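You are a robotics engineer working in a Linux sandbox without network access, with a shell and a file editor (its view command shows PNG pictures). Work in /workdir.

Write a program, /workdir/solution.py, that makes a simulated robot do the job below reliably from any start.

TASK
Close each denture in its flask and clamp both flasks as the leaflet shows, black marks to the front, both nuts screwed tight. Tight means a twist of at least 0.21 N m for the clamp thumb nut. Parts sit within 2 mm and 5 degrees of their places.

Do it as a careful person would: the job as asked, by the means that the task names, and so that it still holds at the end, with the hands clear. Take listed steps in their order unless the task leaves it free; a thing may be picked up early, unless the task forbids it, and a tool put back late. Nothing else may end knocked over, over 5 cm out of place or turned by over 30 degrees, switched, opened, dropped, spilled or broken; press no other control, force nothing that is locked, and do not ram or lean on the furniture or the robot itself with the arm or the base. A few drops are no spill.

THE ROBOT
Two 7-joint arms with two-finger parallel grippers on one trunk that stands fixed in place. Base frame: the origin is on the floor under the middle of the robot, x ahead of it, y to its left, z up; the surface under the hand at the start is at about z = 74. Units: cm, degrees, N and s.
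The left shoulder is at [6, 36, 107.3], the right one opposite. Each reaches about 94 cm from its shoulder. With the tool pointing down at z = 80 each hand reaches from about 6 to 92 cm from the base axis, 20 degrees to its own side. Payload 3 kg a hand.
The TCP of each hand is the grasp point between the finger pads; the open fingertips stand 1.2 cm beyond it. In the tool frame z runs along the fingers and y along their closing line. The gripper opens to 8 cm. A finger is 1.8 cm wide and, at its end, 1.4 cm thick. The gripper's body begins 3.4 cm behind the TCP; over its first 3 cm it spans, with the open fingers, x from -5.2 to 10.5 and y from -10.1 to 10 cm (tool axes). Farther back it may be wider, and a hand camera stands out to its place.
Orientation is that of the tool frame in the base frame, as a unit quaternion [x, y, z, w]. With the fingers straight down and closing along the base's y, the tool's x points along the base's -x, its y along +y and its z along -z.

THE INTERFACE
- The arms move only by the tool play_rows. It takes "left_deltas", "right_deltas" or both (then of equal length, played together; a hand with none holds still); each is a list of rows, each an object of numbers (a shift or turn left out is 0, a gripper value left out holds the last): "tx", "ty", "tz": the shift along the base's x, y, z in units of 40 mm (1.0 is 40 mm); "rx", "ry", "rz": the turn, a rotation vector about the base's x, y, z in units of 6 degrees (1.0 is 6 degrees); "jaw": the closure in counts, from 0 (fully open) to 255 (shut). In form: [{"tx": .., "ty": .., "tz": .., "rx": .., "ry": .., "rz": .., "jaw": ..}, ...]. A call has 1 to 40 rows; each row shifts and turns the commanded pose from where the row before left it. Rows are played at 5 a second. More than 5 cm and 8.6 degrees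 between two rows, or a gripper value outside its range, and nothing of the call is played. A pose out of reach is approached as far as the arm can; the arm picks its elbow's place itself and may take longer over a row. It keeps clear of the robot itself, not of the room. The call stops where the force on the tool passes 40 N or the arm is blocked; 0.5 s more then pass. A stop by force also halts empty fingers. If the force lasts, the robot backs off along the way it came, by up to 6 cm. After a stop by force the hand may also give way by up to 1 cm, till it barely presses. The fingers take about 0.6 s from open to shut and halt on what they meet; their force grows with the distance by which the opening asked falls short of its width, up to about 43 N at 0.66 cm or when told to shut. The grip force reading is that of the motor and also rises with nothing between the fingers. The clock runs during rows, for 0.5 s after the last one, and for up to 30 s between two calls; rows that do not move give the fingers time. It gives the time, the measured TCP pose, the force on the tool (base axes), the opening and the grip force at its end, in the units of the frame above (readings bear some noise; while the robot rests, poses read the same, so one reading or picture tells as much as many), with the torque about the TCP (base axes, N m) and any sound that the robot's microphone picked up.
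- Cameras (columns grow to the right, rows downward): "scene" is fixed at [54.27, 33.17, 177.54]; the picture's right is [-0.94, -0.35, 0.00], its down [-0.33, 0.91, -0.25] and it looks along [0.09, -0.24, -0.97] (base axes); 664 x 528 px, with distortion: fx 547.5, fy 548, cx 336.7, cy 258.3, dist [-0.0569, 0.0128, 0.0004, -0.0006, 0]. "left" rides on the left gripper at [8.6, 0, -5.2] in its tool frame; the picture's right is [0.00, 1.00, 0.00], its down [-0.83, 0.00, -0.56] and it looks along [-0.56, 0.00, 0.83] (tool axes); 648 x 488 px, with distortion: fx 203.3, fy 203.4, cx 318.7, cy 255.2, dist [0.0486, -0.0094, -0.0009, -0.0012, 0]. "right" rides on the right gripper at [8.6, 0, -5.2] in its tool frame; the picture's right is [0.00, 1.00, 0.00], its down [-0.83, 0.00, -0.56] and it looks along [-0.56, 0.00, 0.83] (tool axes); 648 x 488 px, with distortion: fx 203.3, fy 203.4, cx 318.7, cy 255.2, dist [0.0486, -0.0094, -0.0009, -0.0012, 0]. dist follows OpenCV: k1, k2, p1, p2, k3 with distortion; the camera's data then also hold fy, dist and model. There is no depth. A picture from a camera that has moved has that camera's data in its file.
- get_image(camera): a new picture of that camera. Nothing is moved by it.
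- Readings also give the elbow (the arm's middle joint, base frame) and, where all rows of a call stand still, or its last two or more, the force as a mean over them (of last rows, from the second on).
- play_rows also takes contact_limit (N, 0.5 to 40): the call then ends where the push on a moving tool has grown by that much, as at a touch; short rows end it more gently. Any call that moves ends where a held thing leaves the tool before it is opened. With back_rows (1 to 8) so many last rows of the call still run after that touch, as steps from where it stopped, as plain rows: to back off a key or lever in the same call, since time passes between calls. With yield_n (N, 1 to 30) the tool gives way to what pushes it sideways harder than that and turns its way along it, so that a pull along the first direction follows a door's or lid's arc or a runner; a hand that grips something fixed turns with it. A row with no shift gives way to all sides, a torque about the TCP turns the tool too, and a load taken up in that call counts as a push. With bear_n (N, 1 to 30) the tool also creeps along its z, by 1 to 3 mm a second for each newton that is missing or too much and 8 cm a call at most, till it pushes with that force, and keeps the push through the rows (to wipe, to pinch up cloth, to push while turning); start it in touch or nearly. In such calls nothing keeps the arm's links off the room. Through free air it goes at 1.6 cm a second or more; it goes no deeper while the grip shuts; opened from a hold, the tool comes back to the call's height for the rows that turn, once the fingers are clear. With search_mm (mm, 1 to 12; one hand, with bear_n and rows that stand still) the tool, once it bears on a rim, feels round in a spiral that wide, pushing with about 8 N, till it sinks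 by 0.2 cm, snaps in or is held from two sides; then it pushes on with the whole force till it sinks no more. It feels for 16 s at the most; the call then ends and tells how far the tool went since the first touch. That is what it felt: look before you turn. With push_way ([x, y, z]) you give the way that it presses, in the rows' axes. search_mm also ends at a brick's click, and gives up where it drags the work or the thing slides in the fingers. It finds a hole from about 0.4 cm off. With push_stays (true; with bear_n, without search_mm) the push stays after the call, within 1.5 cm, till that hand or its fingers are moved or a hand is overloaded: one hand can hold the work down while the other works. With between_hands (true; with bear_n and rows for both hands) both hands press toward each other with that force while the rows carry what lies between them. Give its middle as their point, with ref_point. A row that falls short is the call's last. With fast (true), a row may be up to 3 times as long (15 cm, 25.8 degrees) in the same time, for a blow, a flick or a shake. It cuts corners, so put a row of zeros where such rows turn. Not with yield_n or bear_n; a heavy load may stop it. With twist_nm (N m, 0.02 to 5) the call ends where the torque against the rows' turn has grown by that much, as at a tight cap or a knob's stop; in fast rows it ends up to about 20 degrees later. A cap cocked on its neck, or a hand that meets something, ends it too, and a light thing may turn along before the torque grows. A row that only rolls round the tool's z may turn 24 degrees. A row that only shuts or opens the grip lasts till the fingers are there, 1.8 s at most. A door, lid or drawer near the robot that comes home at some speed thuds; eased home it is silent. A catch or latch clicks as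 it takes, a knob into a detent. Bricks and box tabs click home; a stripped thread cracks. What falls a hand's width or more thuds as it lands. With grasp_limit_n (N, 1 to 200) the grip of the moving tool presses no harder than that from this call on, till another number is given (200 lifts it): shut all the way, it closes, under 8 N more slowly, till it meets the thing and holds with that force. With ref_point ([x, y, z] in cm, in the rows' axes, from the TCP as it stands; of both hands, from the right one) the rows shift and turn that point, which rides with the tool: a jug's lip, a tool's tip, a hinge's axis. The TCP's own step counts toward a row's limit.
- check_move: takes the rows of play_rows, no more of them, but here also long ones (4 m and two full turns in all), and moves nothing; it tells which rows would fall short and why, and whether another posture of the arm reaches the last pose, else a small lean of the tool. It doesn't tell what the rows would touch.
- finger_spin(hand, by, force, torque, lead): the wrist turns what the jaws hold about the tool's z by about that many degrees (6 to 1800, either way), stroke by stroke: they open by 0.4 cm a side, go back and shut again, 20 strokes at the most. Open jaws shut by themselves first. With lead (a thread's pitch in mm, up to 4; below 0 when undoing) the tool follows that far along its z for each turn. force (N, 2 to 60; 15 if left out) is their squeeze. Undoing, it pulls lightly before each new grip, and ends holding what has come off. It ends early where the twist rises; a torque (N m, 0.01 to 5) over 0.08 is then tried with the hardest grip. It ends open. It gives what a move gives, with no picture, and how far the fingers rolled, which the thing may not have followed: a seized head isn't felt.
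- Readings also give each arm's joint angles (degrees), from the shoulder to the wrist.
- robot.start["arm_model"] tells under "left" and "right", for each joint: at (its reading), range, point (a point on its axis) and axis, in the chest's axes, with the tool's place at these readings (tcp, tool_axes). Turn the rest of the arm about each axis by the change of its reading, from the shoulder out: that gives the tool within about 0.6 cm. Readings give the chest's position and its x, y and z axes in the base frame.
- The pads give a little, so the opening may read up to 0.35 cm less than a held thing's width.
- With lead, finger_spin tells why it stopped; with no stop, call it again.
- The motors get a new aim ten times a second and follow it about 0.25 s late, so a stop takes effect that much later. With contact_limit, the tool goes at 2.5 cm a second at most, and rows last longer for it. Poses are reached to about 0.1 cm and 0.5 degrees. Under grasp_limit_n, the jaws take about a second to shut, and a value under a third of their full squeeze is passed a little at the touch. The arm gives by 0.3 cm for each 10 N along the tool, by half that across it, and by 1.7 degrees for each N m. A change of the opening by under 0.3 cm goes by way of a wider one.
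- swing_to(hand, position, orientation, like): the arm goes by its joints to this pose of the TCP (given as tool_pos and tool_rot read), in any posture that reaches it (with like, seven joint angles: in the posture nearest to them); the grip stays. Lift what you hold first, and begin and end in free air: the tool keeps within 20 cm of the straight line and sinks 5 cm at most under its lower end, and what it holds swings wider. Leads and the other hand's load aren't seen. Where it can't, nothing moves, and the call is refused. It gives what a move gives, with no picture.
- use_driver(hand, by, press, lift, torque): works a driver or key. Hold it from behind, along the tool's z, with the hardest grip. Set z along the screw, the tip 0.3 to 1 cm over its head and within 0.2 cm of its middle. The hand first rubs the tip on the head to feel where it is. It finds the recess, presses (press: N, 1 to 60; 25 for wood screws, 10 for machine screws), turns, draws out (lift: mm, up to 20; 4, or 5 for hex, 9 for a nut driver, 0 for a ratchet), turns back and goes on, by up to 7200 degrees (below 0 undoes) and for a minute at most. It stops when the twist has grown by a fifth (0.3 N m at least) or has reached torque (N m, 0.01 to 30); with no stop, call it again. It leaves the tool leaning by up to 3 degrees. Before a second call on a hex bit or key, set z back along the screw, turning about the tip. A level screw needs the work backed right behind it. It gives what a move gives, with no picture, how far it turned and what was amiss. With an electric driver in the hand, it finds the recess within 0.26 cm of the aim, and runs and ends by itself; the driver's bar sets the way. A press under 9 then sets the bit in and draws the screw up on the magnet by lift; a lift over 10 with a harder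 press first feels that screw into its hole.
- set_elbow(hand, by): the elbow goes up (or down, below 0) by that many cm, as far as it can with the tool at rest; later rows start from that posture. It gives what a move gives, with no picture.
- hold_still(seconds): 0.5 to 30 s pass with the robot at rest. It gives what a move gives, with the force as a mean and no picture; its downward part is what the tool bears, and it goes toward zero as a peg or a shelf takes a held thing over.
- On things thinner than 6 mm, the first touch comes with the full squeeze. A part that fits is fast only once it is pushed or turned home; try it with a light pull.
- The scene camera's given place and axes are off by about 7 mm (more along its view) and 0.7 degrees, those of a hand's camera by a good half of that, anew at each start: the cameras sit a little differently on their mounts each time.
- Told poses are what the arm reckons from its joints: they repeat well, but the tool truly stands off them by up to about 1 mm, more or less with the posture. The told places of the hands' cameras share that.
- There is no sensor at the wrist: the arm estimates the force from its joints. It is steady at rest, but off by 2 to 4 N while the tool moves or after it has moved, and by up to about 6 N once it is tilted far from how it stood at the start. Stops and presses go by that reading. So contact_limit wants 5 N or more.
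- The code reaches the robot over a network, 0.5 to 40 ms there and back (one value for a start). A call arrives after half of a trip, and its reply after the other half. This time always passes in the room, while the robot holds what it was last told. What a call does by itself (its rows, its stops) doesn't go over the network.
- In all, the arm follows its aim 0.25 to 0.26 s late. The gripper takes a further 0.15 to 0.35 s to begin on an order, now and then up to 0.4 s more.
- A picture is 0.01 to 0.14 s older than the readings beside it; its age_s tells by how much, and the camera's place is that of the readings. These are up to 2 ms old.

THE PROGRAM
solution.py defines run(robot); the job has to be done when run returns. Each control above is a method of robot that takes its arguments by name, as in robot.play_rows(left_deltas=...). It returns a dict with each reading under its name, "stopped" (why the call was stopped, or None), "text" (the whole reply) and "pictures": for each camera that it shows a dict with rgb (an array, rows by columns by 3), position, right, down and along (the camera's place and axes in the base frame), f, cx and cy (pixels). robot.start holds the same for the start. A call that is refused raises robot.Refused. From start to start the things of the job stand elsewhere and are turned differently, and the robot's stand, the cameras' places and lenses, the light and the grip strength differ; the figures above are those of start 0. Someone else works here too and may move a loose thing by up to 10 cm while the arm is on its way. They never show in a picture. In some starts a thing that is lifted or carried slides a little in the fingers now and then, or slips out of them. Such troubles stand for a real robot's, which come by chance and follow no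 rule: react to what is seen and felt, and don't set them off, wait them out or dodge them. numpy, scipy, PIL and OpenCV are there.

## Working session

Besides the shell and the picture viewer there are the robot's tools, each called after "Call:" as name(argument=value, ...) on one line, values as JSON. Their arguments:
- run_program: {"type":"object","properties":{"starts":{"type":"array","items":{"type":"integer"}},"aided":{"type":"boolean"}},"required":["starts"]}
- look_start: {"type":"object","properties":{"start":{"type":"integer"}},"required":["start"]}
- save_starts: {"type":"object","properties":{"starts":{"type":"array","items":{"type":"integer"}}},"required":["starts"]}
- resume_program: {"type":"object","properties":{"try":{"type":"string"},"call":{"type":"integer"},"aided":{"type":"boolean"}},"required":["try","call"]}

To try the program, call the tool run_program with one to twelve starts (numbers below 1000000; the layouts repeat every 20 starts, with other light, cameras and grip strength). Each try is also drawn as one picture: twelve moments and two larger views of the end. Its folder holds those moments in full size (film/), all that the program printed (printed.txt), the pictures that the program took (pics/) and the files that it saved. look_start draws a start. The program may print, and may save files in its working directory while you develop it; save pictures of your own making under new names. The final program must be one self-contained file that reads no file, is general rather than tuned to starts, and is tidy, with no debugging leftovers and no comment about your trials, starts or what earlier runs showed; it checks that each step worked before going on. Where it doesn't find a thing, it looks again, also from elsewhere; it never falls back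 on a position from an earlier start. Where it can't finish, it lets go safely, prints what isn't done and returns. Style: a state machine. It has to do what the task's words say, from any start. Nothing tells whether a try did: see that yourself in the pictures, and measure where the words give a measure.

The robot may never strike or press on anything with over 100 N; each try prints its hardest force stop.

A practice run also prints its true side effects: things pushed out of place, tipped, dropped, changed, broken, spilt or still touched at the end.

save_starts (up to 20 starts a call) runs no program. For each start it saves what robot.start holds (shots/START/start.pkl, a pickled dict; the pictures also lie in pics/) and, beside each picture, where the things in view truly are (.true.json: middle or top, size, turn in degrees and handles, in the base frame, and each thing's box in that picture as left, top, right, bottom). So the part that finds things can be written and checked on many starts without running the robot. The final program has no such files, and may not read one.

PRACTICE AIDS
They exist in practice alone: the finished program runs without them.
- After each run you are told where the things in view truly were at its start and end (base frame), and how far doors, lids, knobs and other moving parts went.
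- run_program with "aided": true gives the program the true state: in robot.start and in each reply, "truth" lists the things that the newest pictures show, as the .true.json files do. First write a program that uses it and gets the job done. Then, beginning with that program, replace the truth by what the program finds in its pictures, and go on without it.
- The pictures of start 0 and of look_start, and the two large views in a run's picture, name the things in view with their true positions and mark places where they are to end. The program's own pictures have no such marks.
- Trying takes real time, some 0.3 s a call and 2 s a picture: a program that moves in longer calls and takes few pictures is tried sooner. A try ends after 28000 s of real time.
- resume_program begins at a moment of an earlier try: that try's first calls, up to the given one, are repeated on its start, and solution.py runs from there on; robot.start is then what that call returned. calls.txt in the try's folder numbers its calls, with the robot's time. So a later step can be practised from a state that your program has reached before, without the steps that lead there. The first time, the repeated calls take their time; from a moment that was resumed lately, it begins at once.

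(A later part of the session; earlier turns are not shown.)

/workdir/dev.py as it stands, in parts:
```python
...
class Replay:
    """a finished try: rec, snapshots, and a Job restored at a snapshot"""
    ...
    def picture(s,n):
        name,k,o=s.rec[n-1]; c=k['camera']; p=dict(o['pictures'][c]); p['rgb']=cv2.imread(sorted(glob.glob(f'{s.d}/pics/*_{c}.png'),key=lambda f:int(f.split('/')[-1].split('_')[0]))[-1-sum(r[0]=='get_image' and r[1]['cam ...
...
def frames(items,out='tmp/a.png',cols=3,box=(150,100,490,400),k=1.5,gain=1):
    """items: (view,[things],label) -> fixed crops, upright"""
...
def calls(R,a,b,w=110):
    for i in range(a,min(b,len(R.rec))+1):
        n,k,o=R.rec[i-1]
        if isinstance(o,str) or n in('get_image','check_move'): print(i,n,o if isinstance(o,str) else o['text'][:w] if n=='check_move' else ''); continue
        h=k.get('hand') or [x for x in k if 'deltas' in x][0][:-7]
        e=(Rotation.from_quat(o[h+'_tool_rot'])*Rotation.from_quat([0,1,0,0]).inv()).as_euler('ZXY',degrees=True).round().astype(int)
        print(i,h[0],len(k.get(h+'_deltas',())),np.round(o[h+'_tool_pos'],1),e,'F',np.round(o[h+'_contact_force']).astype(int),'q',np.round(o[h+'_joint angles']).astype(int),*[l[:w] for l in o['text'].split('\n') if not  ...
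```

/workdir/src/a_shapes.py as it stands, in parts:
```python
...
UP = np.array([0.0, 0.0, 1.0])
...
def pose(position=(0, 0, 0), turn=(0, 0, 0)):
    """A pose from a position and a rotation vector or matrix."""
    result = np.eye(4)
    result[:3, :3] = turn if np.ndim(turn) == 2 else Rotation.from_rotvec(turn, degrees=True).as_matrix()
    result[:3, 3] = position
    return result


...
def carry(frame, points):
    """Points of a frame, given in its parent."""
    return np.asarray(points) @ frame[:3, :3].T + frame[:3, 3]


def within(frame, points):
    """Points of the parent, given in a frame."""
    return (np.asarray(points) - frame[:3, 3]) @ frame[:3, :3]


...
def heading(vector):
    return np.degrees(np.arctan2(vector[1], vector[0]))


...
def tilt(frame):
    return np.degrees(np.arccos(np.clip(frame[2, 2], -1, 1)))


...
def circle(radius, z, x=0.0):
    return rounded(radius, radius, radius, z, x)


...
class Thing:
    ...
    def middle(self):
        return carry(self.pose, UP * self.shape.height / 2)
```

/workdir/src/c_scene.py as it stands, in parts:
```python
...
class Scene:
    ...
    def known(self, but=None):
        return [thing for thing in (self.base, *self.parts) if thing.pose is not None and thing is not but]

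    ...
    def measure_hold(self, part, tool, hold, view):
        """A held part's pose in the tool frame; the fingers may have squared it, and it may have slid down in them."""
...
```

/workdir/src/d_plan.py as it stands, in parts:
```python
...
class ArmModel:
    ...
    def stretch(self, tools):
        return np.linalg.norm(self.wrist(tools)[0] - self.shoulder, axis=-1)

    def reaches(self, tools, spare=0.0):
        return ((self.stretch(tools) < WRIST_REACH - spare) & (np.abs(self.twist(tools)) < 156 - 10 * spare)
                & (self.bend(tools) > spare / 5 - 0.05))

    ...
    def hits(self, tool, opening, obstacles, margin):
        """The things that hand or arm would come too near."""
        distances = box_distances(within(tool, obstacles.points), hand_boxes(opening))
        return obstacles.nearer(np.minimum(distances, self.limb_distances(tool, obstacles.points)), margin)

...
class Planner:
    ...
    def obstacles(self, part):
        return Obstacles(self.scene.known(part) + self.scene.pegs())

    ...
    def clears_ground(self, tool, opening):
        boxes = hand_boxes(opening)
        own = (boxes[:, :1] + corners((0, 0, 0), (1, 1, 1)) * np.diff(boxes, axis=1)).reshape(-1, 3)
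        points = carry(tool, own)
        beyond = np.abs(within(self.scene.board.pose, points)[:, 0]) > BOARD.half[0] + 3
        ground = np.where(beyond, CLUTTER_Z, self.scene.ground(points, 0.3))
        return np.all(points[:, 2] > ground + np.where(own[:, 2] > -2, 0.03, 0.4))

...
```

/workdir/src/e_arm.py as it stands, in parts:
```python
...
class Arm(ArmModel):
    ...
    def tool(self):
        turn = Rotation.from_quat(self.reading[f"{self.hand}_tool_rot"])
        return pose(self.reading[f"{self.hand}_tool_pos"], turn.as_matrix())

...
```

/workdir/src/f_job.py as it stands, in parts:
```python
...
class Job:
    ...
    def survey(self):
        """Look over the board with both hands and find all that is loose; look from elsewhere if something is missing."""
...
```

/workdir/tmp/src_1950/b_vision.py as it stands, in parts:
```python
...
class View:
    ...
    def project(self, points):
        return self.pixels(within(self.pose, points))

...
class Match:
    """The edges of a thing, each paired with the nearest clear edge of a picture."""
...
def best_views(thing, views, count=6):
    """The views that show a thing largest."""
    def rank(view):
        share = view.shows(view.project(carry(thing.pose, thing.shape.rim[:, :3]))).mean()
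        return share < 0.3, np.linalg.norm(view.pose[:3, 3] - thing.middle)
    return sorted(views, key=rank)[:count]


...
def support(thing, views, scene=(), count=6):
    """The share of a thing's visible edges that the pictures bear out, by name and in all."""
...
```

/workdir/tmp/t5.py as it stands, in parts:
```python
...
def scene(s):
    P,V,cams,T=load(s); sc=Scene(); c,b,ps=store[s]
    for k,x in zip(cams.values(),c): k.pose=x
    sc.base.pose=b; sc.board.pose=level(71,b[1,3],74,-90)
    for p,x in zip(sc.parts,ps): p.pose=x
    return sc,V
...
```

Call:
run_program(starts=[8,13,14,17,25,20], aided=true)

```text
start 8: the program ran to its end; ended at 1550 s after 869 calls; force stops 1, the hardest at 40 N; side effects: none; picture: runs/036_start8/film.png
truly, at the start (base frame, cm): brass flask bottom middle [60.1, 14.2, 76.1], turned 2.0 degrees; pink denture middle [73.5, 26.0, 75.6], turned -90.0 degrees; brass flask ring middle [63.5, 27.0, 76.2], turned -90.0 degrees; brass flask cover middle [87.3, 3.0, 75.4], turned -89.0 degrees; silver flask bottom middle [57.5, -18.0, 76.1], turned -118.0 degrees; red denture middle [73.5, -29.0, 75.6], turned -90.0 degrees; silver flask ring middle [57.0, -33.1, 76.2], turned -163.0 degrees; silver flask cover middle [73.5, -18.0, 75.6], turned -90.0 degrees; blue press bar middle [57.8, -2.1, 75.3], turned 118.0 degrees; yellow clamp spring middle [77.2, 19.2, 75.9], turned 50.0 degrees; yellow clamp spring middle [76.8, 13.9, 75.9], turned 142.0 degrees; clamp thumb nut middle [83.2, -7.7, 75.6], turned -96.0 degrees; clamp thumb nut middle [82.8, -25.1, 75.6], turned -86.0 degrees; flask clamp base middle [74.0, -1.5, 83.0], turned -90.0 degrees; grey parts board middle [71.0, -1.5, 75.0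], turned -90.0 degrees; folded teal t-shirt middle [75.1, 50.3, 76.9], turned -89.0 degrees
truly, at the end (base frame, cm): brass flask bottom middle [73.8, -1.7, 77.8], turned -90.0 degrees; brass flask ring middle [73.8, -1.7, 79.9], turned -90.0 degrees; brass flask cover middle [73.8, -1.7, 81.5], turned -90.0 degrees; silver flask bottom middle [73.8, -1.7, 83.0], turned -90.0 degrees; silver flask ring middle [73.9, -1.7, 85.1], turned -90.0 degrees; silver flask cover middle [73.9, -1.8, 86.7], turned -90.0 degrees; blue press bar middle [73.8, -1.7, 87.4], turned 90.0 degrees; yellow clamp spring middle [73.7, -7.8, 89.0], turned 21.0 degrees; yellow clamp spring middle [73.8, 4.6, 89.0], turned 140.0 degrees; clamp thumb nut middle [73.8, 4.5, 90.9], turned -138.0 degrees; clamp thumb nut middle [73.8, -7.9, 90.9], turned -115.0 degrees; teal t-shirt middle [68.6, -55.0, 78.5], its own corners (two of the hem, then the upper outer ends) [[73.0, -41.4, 74.6], [70.5, -55.0, 74.5], [60.9, -46.4, 74.7], [76.5, -48.0, 74.5]], the middle of its top edge [67.7, -68.9, 75.3], 13% lying open; folded teal t-shirt middle [75.1, 50.3, 76.9], turned -89.0 degrees; folded teal t-shirt middle [75.7, 50.7, 74.9], turned -91.0 degrees; grey laundry basket middle [81.5, -55.0, 76.5], turned -90.0 degrees; teal t-shirt middle [93.6, -55.0, 78.5], its own corners (two of the hem, then the upper outer ends) [[96.0, -40.9, 74.6], [95.4, -54.8, 74.5], [84.8, -47.6, 74.7], [100.4, -47.0, 74.5]], the middle of its top edge [94.6, -69.0, 75.3], 13% lying open
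Setback: dropped on purpose
Setback: the left arm stopped in row 1 (left hand): the force on the tool passed its limit at 40 N (the readings are from after the stop); the commanded pose is now the measured one
Setback: dropped on purpose
Both flasks are closed and clamped.

start 13: the program ran to its end; ended at 2417 s after 1393 calls; force stops 0; side effects: none; picture: runs/036_start13/film.png
truly, at the start (base frame, cm): brass flask bottom middle [55.6, 26.3, 76.0], turned -15.0 degrees; pink denture middle [73.5, 36.0, 75.6], turned -90.0 degrees; brass flask ring middle [81.9, 37.5, 76.2], turned 83.0 degrees; brass flask cover middle [73.5, 25.0, 75.6], turned -90.0 degrees; silver flask bottom middle [62.8, 12.1, 76.1], turned 82.0 degrees; red denture middle [73.5, -19.0, 75.6], turned -90.0 degrees; silver flask ring middle [57.5, -22.4, 76.2], turned 63.0 degrees; silver flask cover middle [73.5, -8.0, 75.6], turned -90.0 degrees; blue press bar middle [54.5, 6.8, 75.0], turned -94.0 degrees; yellow clamp spring middle [84.0, 0.1, 75.9], turned 100.0 degrees; yellow clamp spring middle [94.3, 33.5, 75.1], turned -7.0 degrees; clamp thumb nut middle [80.7, -4.7, 75.6], turned 66.0 degrees; clamp thumb nut middle [82.0, -13.5, 75.6], turned -90.0 degrees; teal t-shirt middle [68.6, -45.0, 78.5], its own corners (two of the hem, then the upper outer ends) [[73.0, -31.4, 74.6], [70.5, -45.0, 74.5], [60.9, -36.4, 74.7], [76.5, -38.0, 74.5]], the middle of its top edge [67.7, -58.9, 75.3], 13% lying open; flask clamp base middle [74.0, 8.5, 83.0], turned -90.0 degrees; grey parts board middle [71.0, 8.5, 75.0], turned -90.0 degrees
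truly, at the end (base frame, cm): brass flask bottom middle [74.1, 8.6, 77.8], turned -90.0 degrees; brass flask ring middle [74.1, 8.6, 79.9], turned -90.0 degrees; brass flask cover middle [74.1, 8.7, 81.5], turned -90.0 degrees; silver flask bottom middle [74.1, 8.7, 83.0], turned -90.0 degrees; silver flask ring middle [74.1, 8.7, 85.1], turned -90.0 degrees; silver flask cover middle [74.1, 8.7, 86.7], turned -90.0 degrees; blue press bar middle [74.0, 8.6, 87.4], turned -90.0 degrees; yellow clamp spring middle [74.0, 14.9, 89.0], turned 69.0 degrees; yellow clamp spring middle [74.0, 2.4, 89.0], turned 133.0 degrees; clamp thumb nut middle [74.0, 14.8, 90.9], turned 65.0 degrees; clamp thumb nut middle [74.1, 2.4, 90.9], turned -39.0 degrees; teal t-shirt middle [68.6, -45.0, 78.5], its own corners (two of the hem, then the upper outer ends) [[73.0, -31.4, 74.6], [70.5, -45.0, 74.5], [60.9, -36.4, 74.7], [76.5, -38.0, 74.5]], the middle of its top edge [67.7, -58.9, 75.3], 13% lying open; folded teal t-shirt middle [75.1, 60.3, 76.9], turned -89.0 degrees; grey laundry basket middle [81.5, -45.0, 76.5], turned -90.0 degrees; folded teal t-shirt middle [75.7, 60.7, 74.9], turned -91.0 degrees; teal t-shirt middle [93.6, -45.0, 78.5], its own corners (two of the hem, then the upper outer ends) [[96.0, -30.9, 74.6], [95.4, -44.8, 74.5], [84.8, -37.6, 74.7], [100.4, -37.0, 74.5]], the middle of its top edge [94.6, -59.0, 75.3], 13% lying open
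Setback: dropped on purpose
Setback: the pink denture isn't in the fingers as it should be
Setback: dropped on purpose
Setback: dropped on purpose
Setback: dropped on purpose
Setback: there is no way to get at the silver flask ring
Not found: yellow spring
Not found: yellow spring
Setback: dropped on purpose
Setback: dropped on purpose
Setback: the hands met
Both flasks are closed and clamped.

start 14: the program ran to its end; ended at 1902 s after 1194 calls; force stops 0; side effects: none; picture: runs/036_start14/film.png
truly, at the start (base frame, cm): brass flask bottom middle [77.3, 27.2, 76.1], turned 31.0 degrees; pink denture middle [73.5, 36.0, 75.6], turned -90.0 degrees; brass flask ring middle [63.5, 37.0, 76.2], turned -90.0 degrees; brass flask cover middle [75.7, -7.1, 75.6], turned -86.0 degrees; silver flask bottom middle [61.3, 12.1, 76.1], turned 83.0 degrees; red denture middle [73.5, -19.0, 75.6], turned -90.0 degrees; silver flask ring middle [56.5, -16.9, 76.2], turned 39.0 degrees; silver flask cover middle [86.9, 14.2, 75.5], turned 113.0 degrees; blue press bar middle [53.5, -0.7, 74.5], turned 89.0 degrees; yellow clamp spring middle [65.4, -5.7, 75.9], turned 129.0 degrees; yellow clamp spring middle [87.5, 3.0, 75.1], turned -134.0 degrees; clamp thumb nut middle [83.8, -6.4, 75.6], turned 79.0 degrees; clamp thumb nut middle [82.3, -16.3, 75.6], turned -146.0 degrees; grey parts board middle [71.0, 8.5, 75.0], turned -90.0 degrees; flask clamp base middle [74.0, 8.5, 83.0], turned -90.0 degrees; teal t-shirt middle [68.6, -45.0, 78.5], its own corners (two of the hem, then the upper outer ends) [[73.0, -31.4, 74.6], [70.4, -45.0, 74.5], [60.9, -36.4, 74.7], [76.5, -38.0, 74.5]], the middle of its top edge [67.7, -59.0, 75.3],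 13% lying open
truly, at the end (base frame, cm): brass flask bottom middle [73.6, 8.5, 77.8], turned -91.0 degrees; brass flask ring middle [73.6, 8.6, 79.9], turned -91.0 degrees; brass flask cover middle [73.6, 8.6, 81.5], turned -91.0 degrees; silver flask bottom middle [73.6, 8.5, 83.0], turned -91.0 degrees; silver flask ring middle [73.7, 8.6, 85.1], turned -91.0 degrees; silver flask cover middle [73.7, 8.6, 86.7], turned -91.0 degrees; blue press bar middle [67.3, 8.3, 77.2], turned 92.0 degrees; yellow clamp spring middle [65.4, -5.7, 75.9], turned 129.0 degrees; yellow clamp spring middle [64.6, 0.7, 75.9], turned -83.0 degrees; clamp thumb nut middle [83.8, -6.4, 75.6], turned 79.0 degrees; clamp thumb nut middle [82.3, -16.3, 75.6], turned -146.0 degrees; teal t-shirt middle [68.6, -45.0, 78.5], its own corners (two of the hem, then the upper outer ends) [[73.0, -31.4, 74.6], [70.4, -45.0, 74.5], [60.9, -36.4, 74.7], [76.5, -38.0, 74.5]], the middle of its top edge [67.7, -59.0, 75.3], 13% lying open; folded teal t-shirt middle [75.2, 60.2, 76.9], turned -89.0 degrees; grey laundry basket middle [81.5, -45.0, 76.5], turned -90.0 degrees; folded teal t-shirt middle [75.7, 60.7, 74.9], turned -91.0 degrees; teal t-shirt middle [93.6, -45.1, 78.5], its own corners (two of the hem, then the upper outer ends) [[96.0, -31.0, 74.6], [95.4, -44.8, 74.5], [84.8, -37.6, 74.7], [100.4, -37.1, 74.5]], the middle of its top edge [94.6, -59.0, 75.3], 13% lying open
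Setback: dropped on purpose
Setback: the red denture isn't where it was
Setback: dropped on purpose
Setback: dropped on purpose
Setback: dropped on purpose
Setback: dropped on purpose
Setback: dropped on purpose
Setback: the blue press bar isn't in the fingers as it should be
Setback: dropped on purpose
Setback: there is no way to get at the blue press bar
Setback: there is no way to get at the blue press bar
Setback: there is no way to get at the blue press bar
Setback: there is no way to get at the blue press bar
Setback: there is no way to get at the blue press bar
Not done: not in the clamp are blue press bar, yellow spring, yellow spring, black nut, black nut
Not done: the nuts aren't both tight.

start 17: the program ran to its end; ended at 1451 s after 822 calls; force stops 0; side effects: none; picture: runs/036_start17/film.png
truly, at the start (base frame, cm): brass flask bottom middle [84.1, 3.1, 76.1], turned -101.0 degrees; pink denture middle [75.9, 23.6, 75.6], turned 128.0 degrees; brass flask ring middle [78.3, 13.9, 76.2], turned -90.0 degrees; brass flask cover middle [65.5, 14.5, 75.6], turned -116.0 degrees; silver flask bottom middle [61.5, -4.4, 76.1], turned -13.0 degrees; red denture middle [73.5, -29.0, 75.6], turned -90.0 degrees; silver flask ring middle [61.1, -32.0, 76.2], turned 88.0 degrees; silver flask cover middle [71.4, -16.8, 75.6], turned -60.0 degrees; blue press bar middle [55.1, 12.0, 75.1], turned 83.0 degrees; yellow clamp spring middle [82.0, 27.1, 75.9], turned 17.0 degrees; yellow clamp spring middle [88.6, 10.8, 75.1], turned -103.0 degrees; clamp thumb nut middle [83.0, -14.2, 75.6], turned -165.0 degrees; clamp thumb nut middle [82.6, -26.4, 75.6], turned 175.0 degrees; grey parts board middle [71.0, -1.5, 75.0], turned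 -90.0 degrees; flask clamp base middle [74.0, -1.5, 83.0], turned -90.0 degrees
truly, at the end (base frame, cm): brass flask bottom middle [59.9, -15.6, 76.1], turned -60.0 degrees; pink denture middle [74.7, 25.1, 75.6], turned 101.0 degrees; brass flask ring middle [64.7, 28.0, 76.2], turned -90.0 degrees; brass flask cover middle [64.6, 12.0, 75.6], turned -90.0 degrees; silver flask bottom middle [61.5, -4.4, 76.1], turned -13.0 degrees; red denture middle [73.5, -29.0, 75.6], turned -90.0 degrees; silver flask ring middle [61.1, -32.0, 76.2], turned 88.0 degrees; silver flask cover middle [71.4, -16.8, 75.6], turned -60.0 degrees; blue press bar middle [55.1, 12.0, 75.1], turned 83.0 degrees; yellow clamp spring middle [82.0, 27.1, 75.9], turned 17.0 degrees; yellow clamp spring middle [89.3, 5.5, 75.1], turned -103.0 degrees; clamp thumb nut middle [83.0, -14.2, 75.6], turned -165.0 degrees; clamp thumb nut middle [82.6, -26.4, 75.6], turned 175.0 degrees; teal t-shirt middle [68.6, -55.0, 78.5], its own corners (two of the hem, then the upper outer ends) [[73.0, -41.4, 74.6], [70.4, -55.0, 74.5], [60.9, -46.4, 74.7], [76.5, -48.0, 74.5]], the middle of its top edge [67.7, -69.0, 75.3], 13% lying open; folded teal t-shirt middle [75.2, 50.2, 76.9], turned -89.0 degrees; folded teal t-shirt middle [75.7, 50.7, 74.9], turned -91.0 degrees
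Setback: dropped on purpose
Setback: the yellow spring isn't where it was
Setback: there is no way to get at the yellow spring
Setback: there is no way to get at the yellow spring
Setback: there is no way to get at the yellow spring
Setback: there is no way to get at the yellow spring
Setback: there is no way to get at the yellow spring
Setback: there is no way to get at the yellow spring
Setback: there is no way to get at the yellow spring
Setback: there is no way to get at the yellow spring
Setback: there is no way to get at the yellow spring
Setback: there is no way to get at the yellow spring
Setback: there is no way to get at the yellow spring
Setback: there is no way to get at the yellow spring
Not done: not in the clamp are brass flask bottom, pink denture, brass flask ring, brass flask cover, silver flask bottom, red denture, silver flask ring, silver flask cover, blue press bar, yellow spring, yellow spring, black nut, black nut
Not done: the nuts aren't both tight.

start 25: the program ran to its end; ended at 1285 s after 744 calls; force stops 0; side effects: none; picture: runs/036_start25/film.png
truly, at the start (base frame, cm): brass flask bottom middle [55.0, 22.3, 75.9], turned -87.0 degrees; pink denture middle [73.5, 36.0, 75.6], turned -90.0 degrees; brass flask ring middle [68.8, 27.1, 76.2], turned -175.0 degrees; brass flask cover middle [83.0, 34.4, 75.6], turned 121.0 degrees; silver flask bottom middle [83.1, -23.5, 76.1], turned -11.0 degrees; red denture middle [73.5, -19.0, 75.6], turned -90.0 degrees; silver flask ring middle [64.5, -22.0, 76.2], turned -32.0 degrees; silver flask cover middle [71.2, -8.2, 75.6], turned 72.0 degrees; blue press bar middle [57.6, -4.4, 75.3], turned 131.0 degrees; yellow clamp spring middle [52.6, 7.9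, 75.1], turned 139.0 degrees; yellow clamp spring middle [89.3, 19.6, 75.1], turned 63.0 degrees; clamp thumb nut middle [82.1, 0.1, 75.6], turned 176.0 degrees; clamp thumb nut middle [82.0, -13.5, 75.6], turned -90.0 degrees; teal t-shirt middle [68.6, -45.0, 78.5], its own corners (two of the hem, then the upper outer ends) [[73.0, -31.4, 74.6], [70.5, -45.0, 74.5], [60.9, -36.4, 74.7], [76.5, -38.0, 74.5]], the middle of its top edge [67.7, -58.9, 75.3], 13% lying open; grey parts board middle [71.0, 8.5, 75.0], turned -90.0 degrees; flask clamp base middle [74.0, 8.5, 83.0], turned -90.0 degrees
truly, at the end (base frame, cm): brass flask bottom middle [74.0, 8.5, 77.8], turned -90.0 degrees; pink denture middle [67.7, 13.3, 76.5], turned -123.0 degrees; brass flask ring middle [68.8, 27.1, 76.2], turned -175.0 degrees; brass flask cover middle [83.0, 34.4, 75.6], turned 121.0 degrees; silver flask bottom middle [83.1, -23.5, 76.1], turned -11.0 degrees; red denture middle [73.5, -19.0, 75.6], turned -90.0 degrees; silver flask ring middle [64.5, -22.0, 76.2], turned -31.0 degrees; silver flask cover middle [71.2, -8.2, 75.6], turned 72.0 degrees; blue press bar middle [57.6, -4.4, 75.3], turned 131.0 degrees; yellow clamp spring middle [52.6, 7.9, 75.1], turned 139.0 degrees; yellow clamp spring middle [89.3, 19.6, 75.1], turned 63.0 degrees; clamp thumb nut middle [82.1, 0.1, 75.6], turned 176.0 degrees; clamp thumb nut middle [82.0, -13.5, 75.6], turned -90.0 degrees; teal t-shirt middle [68.6, -45.0, 78.5], its own corners (two of the hem, then the upper outer ends) [[73.0, -31.4, 74.6], [70.5, -45.0, 74.5], [60.9, -36.4, 74.7], [76.5, -38.0, 74.5]], the middle of its top edge [67.7, -58.9, 75.3], 13% lying open; folded teal t-shirt middle [75.1, 60.3, 76.9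], turned -89.0 degrees; grey laundry basket middle [81.5, -45.0, 76.5], turned -90.0 degrees
Setback: dropped on purpose
Setback: there is no way to get at the pink denture
Setback: there is no way to get at the pink denture
Setback: there is no way to get at the pink denture
Setback: there is no way to get at the pink denture
Setback: there is no way to get at the pink denture
Setback: there is no way to get at the pink denture
Setback: there is no way to get at the pink denture
Setback: there is no way to get at the pink denture
Setback: there is no way to get at the pink denture
Setback: there is no way to get at the pink denture
Setback: there is no way to get at the pink denture
Setback: there is no way to get at the pink denture
Setback: there is no way to get at the pink denture
Not done: not in the clamp are pink denture, brass flask ring, brass flask cover, silver flask bottom, red denture, silver flask ring, silver flask cover, blue press bar, yellow spring, yellow spring, black nut, black nut
Not done: the nuts aren't both tight.

start 20: the program ran to its end; ended at 1862 s after 979 calls; force stops 0; side effects: none; picture: runs/036_start20/film.png
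truly, at the start (base frame, cm): brass flask bottom middle [58.7, 28.4, 76.1], turned 161.0 degrees; pink denture middle [73.5, 31.0, 75.6], turned -90.0 degrees; brass flask ring middle [85.4, 32.7, 76.2], turned -175.0 degrees; brass flask cover middle [84.2, 8.5, 75.6], turned -108.0 degrees; silver flask bottom middle [60.5, -10.8, 76.1], turned -93.0 degrees; red denture middle [72.2, -24.7, 75.6], turned -136.0 degrees; silver flask ring middle [56.4, -26.4, 76.2], turned -62.0 degrees; silver flask cover middle [69.8, -10.7, 75.6], turned 100.0 degrees; blue press bar middle [60.1, 5.0, 75.3], turned -37.0 degrees; yellow clamp spring middle [53.2, 19.0, 75.1], turned 129.0 degrees; yellow clamp spring middle [74.3, 25.6, 75.9], turned -111.0 degrees; clamp thumb nut middle [81.9, -13.5, 75.6], turned -172.0 degrees; clamp thumb nut middle [82.0, -18.5, 75.6], turned -90.0 degrees; teal t-shirt middle [68.6, -50.0, 78.5], its own corners (two of the hem, then the upper outer ends) [[73.0, -36.4, 74.6], [70.4, -50.0, 74.5], [60.9, -41.4, 74.7], [76.5, -43.0, 74.5]], the middle of its top edge [67.7, -64.0, 75.3], 13% lying open; flask clamp base middle [74.0, 3.5, 83.0], turned -90.0 degrees; grey parts board middle [71.0, 3.5, 75.0], turned -90.0 degrees
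truly, at the end (base frame, cm): brass flask bottom middle [74.0, 3.5, 77.8], turned -90.0 degrees; brass flask ring middle [73.9, 3.4, 79.9], turned -90.0 degrees; brass flask cover middle [74.0, 3.4, 81.5], turned -91.0 degrees; silver flask bottom middle [74.0, 3.5, 83.0], turned -90.0 degrees; silver flask ring middle [74.0, 3.5, 85.1], turned -90.0 degrees; silver flask cover middle [74.0, 3.5, 86.7], turned -90.0 degrees; blue press bar middle [74.1, 3.5, 87.4], turned -90.0 degrees; yellow clamp spring middle [74.0, -2.7, 89.0], turned 115.0 degrees; yellow clamp spring middle [73.9, 9.7, 89.0], turned -137.0 degrees; clamp thumb nut middle [74.0, 9.7, 90.9], turned 153.0 degrees; clamp thumb nut middle [74.0, -2.7, 90.9], turned -135.0 degrees; teal t-shirt middle [68.6, -50.0, 78.5], its own corners (two of the hem, then the upper outer ends) [[73.0, -36.4, 74.6], [70.4, -50.0, 74.5], [60.9, -41.4, 74.7], [76.5, -43.0, 74.5]], the middle of its top edge [67.7, -64.0, 75.3], 13% lying open; folded teal t-shirt middle [75.2, 55.2, 76.9], turned -89.0 degrees; folded teal t-shirt middle [75.7, 55.7, 74.9], turned -91.0 degrees; grey laundry basket middle [81.5, -50.0, 76.5], turned -90.0 degrees; teal t-shirt middle [93.6, -50.1, 78.5], its own corners (two of the hem, then the upper outer ends) [[96.0, -36.0, 74.6], [95.4, -49.8, 74.5], [84.8, -42.6, 74.7], [100.4, -42.1, 74.5]], the middle of its top edge [94.6, -64.0, 75.3], 13% lying open
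Setback: dropped on purpose
Setback: dropped on purpose
Setback: dropped on purpose
Setback: dropped on purpose
Setback: dropped on purpose
Both flasks are closed and clamped.
```

```bash
cd /workdir; ./ev '036_*' 125 | grep -vE "MOVED|base s0|  check| check [0-9]" | awk '{k=$2" "$3" "$4" "$5; if($2=="TOPPLED"||$3=="there"){if(c[r k]++<1)print} else print; if($1=="==") r=$2}'
```

```text
== runs/036_start13
 68 CHOOSE clamp base [74. 8.5 75.6] c21 right PULL[-0. 7.4] yrp[ 90. -0. -11.] [ 9.6 -2.7 2. ] o4.0 [] f9.3 -> slide_base
 100 INJECT yellow spring 10 13
 102 SETBACK dropped on purpose
 175 CHOOSE clamp base [74.1 14.8 75.6] c21 left PULL[-0.1 -7.7] yrp[-91. 0. -11.] [-9.6 -2.7 2. ] o4.0 [] f9.3 -> slide_base
 235 SETBACK the pink denture isn't in the fingers as it should be
 327  went: [0.01, 0.1, -0.49]']
 327 SEARCH it sank and bears again
 348 INJECT brass ring 9 30
 350 SETBACK dropped on purpose
 504 INJECT silver bottom 5 7
 506 SETBACK dropped on purpose
 600  went: [0.12, 0.13, -0.17]']
 600 SEARCH None
 685 INJECT silver ring 9 23
 687 SETBACK dropped on purpose
 735 SETBACK there is no way to get at the silver ring
 782 MISSING yellow spring 0.0
 822 UNWIND set_elbow [-25.2, 14.4, 16.7, 109.7, -4.4, 56.7, -6.8] []
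 828 MISSING yellow spring 0.0
 922 INJECT blue press bar 2 7
 924 SETBACK dropped on purpose
1044 INJECT yellow spring 9 11
1046 SETBACK dropped on purpose
1094 TOPPLED yellow spring ERR [0.02 0.04 0.03] yaw 86.1 tilt 0.0/90
1107 hand_over cpu143
1115 SETBACK the hands met
1192 hand_over cpu178
1195 hold [-0.77 -0.06 1.63] pitch 6.9 w1.64 s0.59 ERR [ 0.1 0.07 -0.34] yaw -29.8 tilt 38.5/44
1205 UNWIND set_elbow [-41.0, 16.4, 33.8, 109.6, -10.3, 57.0, -2.6] []
1393 end cpu197
== runs/036_start14
 56 INJECT brass cover 2 9
 58 SETBACK dropped on purpose
 137 SETBACK the red denture isn't where it was
 205 CHOOSE clamp base [73.9 8.4 75.6] c36 left PULL[ -0.1 -22.4] yrp[-90. 0. -11.] [-9.6 -2.7 2. ] o4.0 [] f8.6 -> slide_bas
 237 CHOOSE clamp base [ 74.1 -12.7 75.6] c36 right PULL[-0.4 22.5] yrp[ 91. 0. -11.] [ 9.6 -2.7 2. ] o4.0 [] f8.6 -> slide_b
 292 INJECT pink denture 3 13
 294 SETBACK dropped on purpose
 443 hold [-2.89 0.06 2.2 ] pitch 2.6 w5.85 s0.51 ERR [-0.14 -0.04 -0. ] yaw 1.7 tilt 3.1/3
 462 INJECT silver bottom 2 25
 464 SETBACK dropped on purpose
 557 INJECT red denture 4 13
 559 SETBACK dropped on purpose
 651 INJECT silver ring 6 20
 653 SETBACK dropped on purpose
 743 INJECT silver cover 4 11
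 745 SETBACK dropped on purpose
 826 UNWIND set_elbow [-32.6, 15.2, 24.9, 109.8, -7.5, 56.6, -4.4] []
 871 SETBACK the blue press bar isn't in the fingers as it should be
 935 INJECT blue press bar 5 6
 937 SETBACK dropped on purpose
 987 SETBACK there is no way to get at the blue press bar
1020 UNWIND set_elbow [-28.4, 14.7, 20.2, 109.5, -6.2, 56.9, -5.5] []
1110 UNWIND set_elbow [-26.8, 14.2, 18.4, 110.1, -5.2, 56.4, -6.0] []
1136 UNWIND set_elbow [-37.7, 15.7, 30.3, 109.7, -9.4, 57.2, -3.2] []
1189 UNWIND set_elbow [-17.4, 13.7, 8.4, 110.1, -2.1, 56.3, -8.1] []
1194 end cpu179
== runs/036_start17
 89 CHOOSE clamp base [74.1 -1.5 75.6] c27 right PULL[ 0.1 13.4] yrp[ 90. -0. -11.] [ 9.6 -2.7 2. ] o4.0 [] f8.4 -> slide_bas
 137 INJECT pink denture 5 7
 139 SETBACK dropped on purpose
 189 CHOOSE clamp base [74.2 10.6 75.6] c27 left PULL[ -0.4 -13.6] yrp[-92. 0. -11.] [-9.6 -2.7 2. ] o4.0 [] f8.4 -> slide_ba
 207 SETBACK the yellow spring isn't where it was
 254 SETBACK there is no way to get at the yellow spring
 393 UNWIND set_elbow [-30.1, 14.6, 22.0, 110.1, -6.7, 56.5, -4.7] []
 494 UNWIND set_elbow [-26.8, 14.3, 18.5, 110.1, -5.6, 56.3, -5.7] []
 576 UNWIND set_elbow [-36.7, 15.5, 29.2, 109.8, -8.9, 56.9, -3.3] []
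 653 UNWIND set_elbow [-35.3, 15.4, 27.8, 109.6, -8.3, 57.3, -3.8] []
 683 UNWIND set_elbow [-41.8, 16.4, 34.8, 109.8, -10.9, 57.1, -2.0] []
 738 UNWIND set_elbow [-32.1, 14.6, 24.2, 110.3, -7.2, 56.3, -4.7] []
 764 UNWIND set_elbow [-31.9, 14.9, 24.1, 109.9, -7.3, 56.7, -4.6] []
 822 end cpu178
== runs/036_start20
 46 CHOOSE brass cover [84.2 8.7 75.3] c74 left PULL[-1.4 5.1] yrp[105. -0. 44.] [-3. 0.5 2.6] o0.0 [] f8.4 
 59 CHOOSE brass cover [84.1 9. 75.3] c69 left PULL[-1.4 5.1] yrp[105. -0. 38.] [ 2.9 -0.5 2.6] o0.0 [] f0.0 
 113 INJECT pink denture 5 14
 115 SETBACK dropped on purpose
 371 INJECT red denture 3 14
 373 SETBACK dropped on purpose
 566 INJECT yellow spring 5 8
 568 SETBACK dropped on purpose
 656 INJECT yellow spring 9 15
 658 SETBACK dropped on purpose
 762  went: [0.03, 0.06, -0.48]']
 762 SEARCH it sank and bears again
 783 hold [0.11 0.02 1.47] pitch 11.4 w3.14 s0.45 ERR [0.18 0.32 0.06] yaw -0.0 tilt 0.6/0
 783 INJECT black nut 2 6
 785 SETBACK dropped on purpose
 808 UNWIND set_elbow [-35.9, 15.5, 28.3, 109.7, -8.5, 56.9, -3.8] []
 882  went: [0.06, -0.13, -0.49]']
 882 SEARCH it sank and bears again
 979 end cpu157
== runs/036_start25
 89 INJECT pink denture 8 14
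 91 SETBACK dropped on purpose
 138 SETBACK there is no way to get at the pink denture
 324 UNWIND set_elbow [-32.0, 14.8, 24.1, 109.9, -7.2, 56.5, -4.8] []
 426 UNWIND set_elbow [-30.4, 14.7, 22.3, 109.7, -6.7, 56.7, -5.3] []
 457 UNWIND set_elbow [-27.5, 14.4, 19.3, 110.0, -5.9, 56.5, -5.5] []
 528 UNWIND set_elbow [-33.0, 15.0, 25.2, 109.8, -7.4, 56.6, -4.4] []
 630 UNWIND set_elbow [-29.8, 14.6, 21.8, 110.1, -6.3, 56.1, -5.4] []
 711 UNWIND set_elbow [-34.7, 15.1, 27.0, 110.0, -8.1, 56.4, -4.5] []
 737 UNWIND set_elbow [-25.5, 14.5, 17.2, 109.5, -5.4, 57.0, -6.2] []
 744 end cpu111
== runs/036_start8
 62 INJECT silver cover 2 6
 64 SETBACK dropped on purpose
 134 CHOOSE clamp base [74. -1.5 75.6] c24 left PULL[ -0. -10.4] yrp[-90. 0. -11.] [-9.6 -2.7 2. ] o4.0 [] f8.9 -> slide_base
 146 CHOOSE brass cover [87.3 3. 74.9] c64 left PULL[-8.3 0. ] yrp[-180. 1. 40.] [-3.8 0.9 2.6] o0.0 [] f25.2 
 157 SETBACK the left arm the force on the tool passed its limit at 40 N (the readings are from after the stop)
 229 CHOOSE clamp base [ 74.1 -10.8 75.6] c27 right PULL[-0.3 13.5] yrp[ 91. 0. -11.] [ 9.6 -2.7 2. ] o4.0 [] f8.9 -> slide_b
 265 CHOOSE clamp base [73.8 1.2 75.6] c18 left PULL[-0.1 -4.3] yrp[-91. 0. -11.] [-9.6 -2.7 2. ] o4.0 [] f8.9 -> slide_base
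 440 INJECT red denture 2 13
 442 SETBACK dropped on purpose
 869 end cpu133
```

```bash
cd /workdir && cat > tmp/b.py <<'E'
from tmp.sv import *
items=[]
for r,n,i in (('036_start25',138,1),('036_start14',987,8),('036_start13',735,6),('036_start17',254,None)):
    R=Replay(r); j=R.job(n,'choose'); sc=j.scene; _,vs=survey(R,n)
    p=sc.parts[i] if i else max(sc.parts[9:11],key=lambda p:p.middle[0]); vs=best_views(p,vs,3); t=tr(p,vs[0])
    print(r,p.name,p.toppled,mid(p),round(tilt(p.pose)),p.pose[:3,2],round(heading(p.pose[:3,0])),t,rd(support(p,vs,sc.known(p))))
    o,g,w=j.planner.grips[p.shape]; T=p.pose@g; ob=j.planner.obstacles(p)
    for a in j.arms:
        ok=np.flatnonzero(a.reaches(T)); c=Counter()
        for k in ok: c['ground' if not j.planner.clears_ground(T[k],w[k]) else tuple(sorted(x.name for x in a.hits(T[k],w[k],ob,.3)))]+=1
        print(' ',a.hand,a.stretch(T).min().round(2),len(ok),c.most_common(4))
    if i: items+=[(p,v) for v in vs]
def draw2(items):
    ims=[]
    for t,v in items:
        c=v.project(t.middle); k=np.linalg.norm(v.pose[:3,3]-t.middle)*300/203/22; A=np.array([[-k,0,150+k*c[0]],[0,-k,150+k*c[1]]]); im=cv2.warpAffine(v.picture['rgb'][:,:,::-1].copy(),A,(300,300),flags=cv2.INTER_CUBIC); m=Match(t,v,(),2.5)
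        if m.usable:
            for p in v.project(carry(t.pose,m.points)): cv2.circle(im,tuple(np.round(A@[*p,1]).astype(int)),0,(0,255,0),-1)
        ims.append(im)
    cv2.imwrite('tmp/a.png',np.vstack([np.hstack(ims[i:i+3]) for i in range(0,len(ims),3)]))
draw2(items)
E
./py tmp/b.py
```

```text
036_start25 pink denture False [67.91 13.21 76.3 ] 13 [0.01 0.22 0.98] -131 {'name': 'pink denture', 'centre': [67.7, 13.3, 76.5], 'size': [5.2, 4.0, 1.6], 'yaw': -123.0, 'tilt': 33, 'foot_top_z': [74.1, 78.9]} {'all': 0.85, 'back': 0.56, 'gum': 0.81, 'rim': 0.98}
  left 51.1 284 [(('brass flask bottom', 'clamp base'), 206), (('brass flask bottom',), 46), ('ground', 23), (('brass flask bottom', 'brass flask ring', 'clamp base'), 9)]
  right 62.99 120 [(('brass flask bottom', 'clamp base'), 68), (('brass flask bottom',), 46), ('ground', 6)]
036_start14 blue press bar False [67.18  8.2  77.25] 2 [0.02 0.03 1.  ] 92 {'name': 'blue press bar', 'centre': [67.3, 8.3, 77.2], 'size': [15.2, 4.8, 1.0], 'yaw': 92.0, 'tilt': 3, 'foot_top_z': [76.5, 78.0]} {'all': 0.85, 'foot': 0.63, 'holes': 0.83, 'rim': 0.9}
  left 52.93 961 [(('brass flask bottom', 'brass flask cover', 'brass flask ring', 'clamp base', 'pink denture', 'red denture', 'silver flask bottom', 'silver flask cover', 'silver flask ring'), 527), (('brass flask bottom', 'brass flask cover', 'brass flask ring', 'clamp base', 'red denture', 'silver flask bottom', 'silver flask cover', 'silver flask ring'), 115), (('brass flask bottom', 'brass flask cover', 'brass flask ring', 'pink denture', 'red denture', 'silver flask bottom', 'silver flask cover', 'silver flask ring'), 110), (('brass flask bottom', 'brass flask cover', 'brass flask ring', 'clamp base', 'silver flask bottom', 'silver flask cover', 'silver flask ring'), 73)]
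  right 59.03 498 [(('brass flask bottom', 'brass flask cover', 'brass flask ring', 'clamp base', 'pink denture', 'red denture', 'silver flask bottom', 'silver flask cover', 'silver flask ring'), 246), (('brass flask bottom', 'brass flask cover', 'brass flask ring', 'pink denture', 'red denture', 'silver flask bottom', 'silver flask cover', 'silver flask ring'), 86), (('brass flask bottom', 'brass flask cover', 'brass flask ring', 'clamp base', 'red denture', 'silver flask bottom', 'silver flask cover', 'silver flask ring'), 85), (('brass flask bottom', 'brass flask cover', 'brass flask ring', 'clamp base', 'silver flask bottom', 'silver flask ring'), 21)]
036_start13 silver flask ring False [63.73 -8.16 76.15] 0 [0. 0. 1.] -1 {'name': 'silver flask ring', 'centre': [63.7, -8.2, 76.2], 'size': [9.0, 5.8, 2.8], 'yaw': -1.0, 'tilt': 0, 'foot_top_z': [74.8, 77.6]} {'all': 0.86, 'foot': 0.26, 'inner': 0.99, 'rim': 0.99}
  left 54.53 1079 [((), 1068), (('clamp base',), 11)]
  right 46.32 1278 [((), 1145), (('clamp base',), 133)]
036_start17 yellow spring False [89.35  5.43 75.1 ] 0 [ 0. -0.  1.] 0 {'name': 'yellow clamp spring', 'centre': [89.3, 5.5, 75.1], 'size': [1.8, 1.8, 2.2], 'yaw': -103.0, 'tilt': 0, 'foot_top_z': [74.0, 76.2]} {'all': 0.8, 'bore': 0.85, 'flanks': 0.82, 'foot': 0.79, 'rim': 0.7}
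  left 71.52 6 [('ground', 6)]
  right 75.6 0 []
```

View /workdir/tmp/a.png

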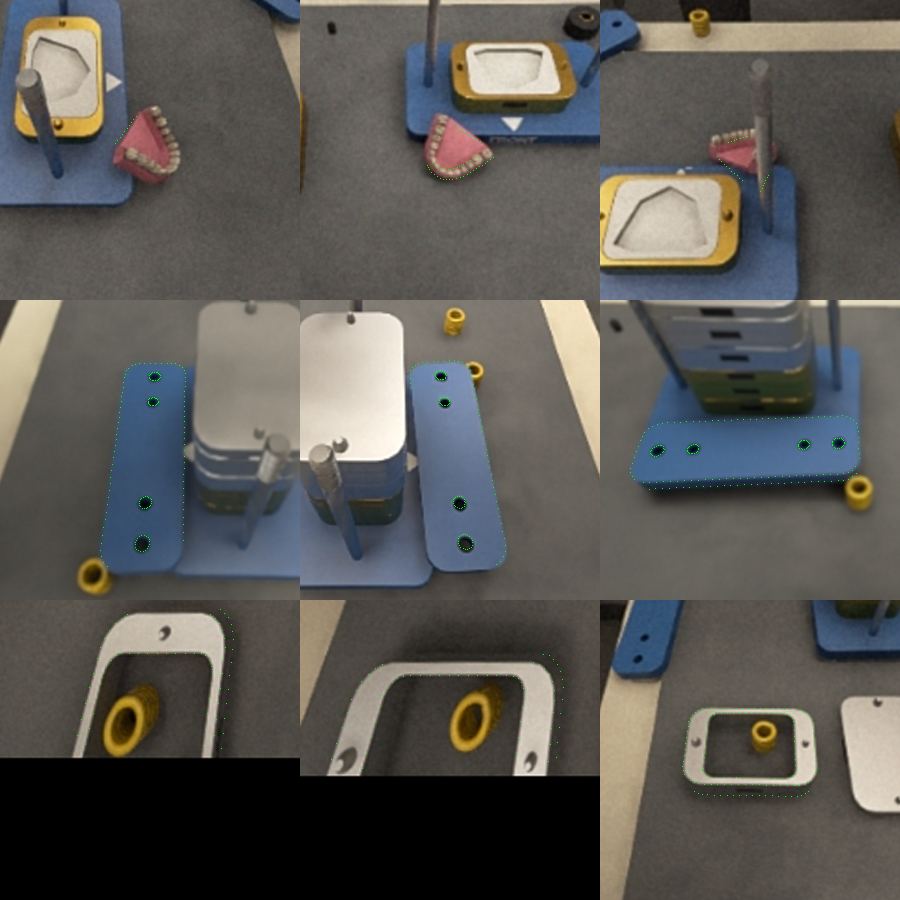

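```bash
cd /workdir && cat > tmp/b.py <<'E'
from tmp.sv import *
R=Replay('036_start13'); calls(R,1108,1117,80)
items=[]
for n in (1107,1110,1192,1195):
    j=R.job(n,'look'); p=j.plan.part; v=j.view; a=j.arm; t=tr(p,v) if 0 else min([t for t in v.picture['truth'] if 'spring' in t['name']],key=lambda t:np.linalg.norm(t['centre']-a.tool[:3,3]))
    h=j.scene.measure_hold(p,a.tool,a.hold,v); print(n,'true',within(a.tool,t['centre']),t['tilt'],'est',within(a.tool,p.middle),'axis',h[:3,0],'prior',carry(a.hold,UP*.84),a.hold[:3,0]); items.append((v,[p],n))
frames(items,cols=4,box=(250,220,390,360),k=2)
R=Replay('036_start8'); calls(R,153,158,80)
E
./py tmp/b.py; grep -E "^(1095|1096|109[789]|118[0-9]|111[0-9]|112[0-9]) " runs/036_start13/log.txt | grep -v "^.....   " | cut -c1-170
```

```text
1108 l 16 [ 62.    1.9 103.4] [-90   0 -15] F [-1  2  1] q [ -3  20  35 104   2  52 -62]
1109 l 3 [ 62.    1.9 103.4] [-90   0 -15] F [-2  2  0] q [ -3  20  35 104   2  52 -62]
1110 get_image 
1111 r 1 [ 65.9 -46.  100.9] [0 0 0] F [-1 -2 -1] q [-36  15  28 110  -8  56  -4]
1112 r 15 [ 62.1 -15.9 120.4] [ 90   0 -45] F [ 0 -2 -2] q [-35   1  43 106  47  73 -97]
1113 r 6 [ 61.9  -2.3 107. ] [ 90   0 -45] F [ 1 -2 -2] q [-26  18  54 112  39  43 -92]
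1114 r 1 [ 62.1  -2.4 107. ] [ 90   0 -45] F [ 2 -2 -3] q [-26  18  53 112  39  43 -92]
1115 r 10 [ 62.2  -0.8 105.4] [ 90   0 -45] F [ 0 -3 -1] q [-23  22  53 112  38  40 -91] stopped in row 10 (right hand): the force on the tool changed by as much as was 
1116 r 1 [ 62.1  -0.8 105.5] [ 90   0 -45] F [ 1 -3 -3] q [-23  21  53 112  38  40 -91]
1117 r 3 [ 62.1  -7.8 112.5] [ 90   0 -45] F [-1 -2 -3] q [-33   9  54 112  44  55 -95]
1107 true [-1.28 -0.    0.31] 90 est [-1.34  0.01  0.16] axis [-0.87 -0.   -0.49] prior [-1.31 -0.03  0.3 ] [-0.93  0.   -0.37]
1110 true [-1.35  0.02  0.34] 127 est [-1.42  0.05 -0.06] axis [-0.79 -0.   -0.61] prior [-1.33  0.01  0.15] [-0.87 -0.   -0.49]
1192 true [-1.05  0.07  0.53] 90 est [-1.17  0.02  0.67] axis [ 1. -0. -0.] prior [-1.14  0.    0.53] [ 1. -0.  0.]
1195 true [-1.06  0.03  0.52] 44 est [-0.87 -0.06  0.8 ] axis [-0.99  0.    0.12] prior [-1.17  0.02  0.66] [-1.  0.  0.]
153 l 1 [88.4  6.9 79.4] [-179    0   39] F [1 1 2] q [  13   76   13   49  -53   25 -124]
154 l 1 [88.3  6.9 79.4] [-179    0   40] F [1 1 2] q [  13   76   12   49  -54   24 -123]
155 l 9 [88.3  6.9 77. ] [-179    0   40] F [1 1 2] q [  14   80   12   45  -54   24 -124]
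156 l 28 [80.4  6.8 77.7] [-179    0   40] F [8 0 7] q [ 18  61   0  76 -70  13 -95]
157 l 1 [80.7  7.  77.3] [-179    0   40] F [1 1 4] q [ 18  62   1  75 -69  14 -97] stopped in row 1 (left hand): the force on the tool passed its limit at 40 N (th
158 l 3 [80.8  7.  77.3] [-179    0   40] F [-1  1  4] q [ 18  62   1  75 -69  14 -97]
1096 CHOOSE yellow spring [87.4 35.3 74.8] c27 left  yrp[172.  -0.  22.] [-1.1  0.   1.6] o3.3 []  f0.0 -> approach
1110   hold [-1.93  0.05  0.6 ] pitch 37.5 w1.64 s0.69 ERR [0.04 0.04 0.41] yaw 37.4 tilt 52.7/127 true [62.0, 0.5, 103.4]
1115 SETBACK the hands met
1117 recover cpu143
1119 park cpu143
1123   lower touch=True above=1.60 F=[0.0, 1.8, 1.0]
1127 CHOOSE yellow spring [58.1  9.2 75.6] c27 left  yrp[177.   0.  22.] [-28.2  28.6   0.8] o3.3 []  f0.0 -> survey
1127 survey cpu176
1181   seen ERR [0.03 0.09 0.03] yaw 88.4 tilt 0.0/90 true [58.1, 9.4, 75.6]
1188   lower touch=False above=0.02 F=[-0.7, -3.0, 1.4]
```

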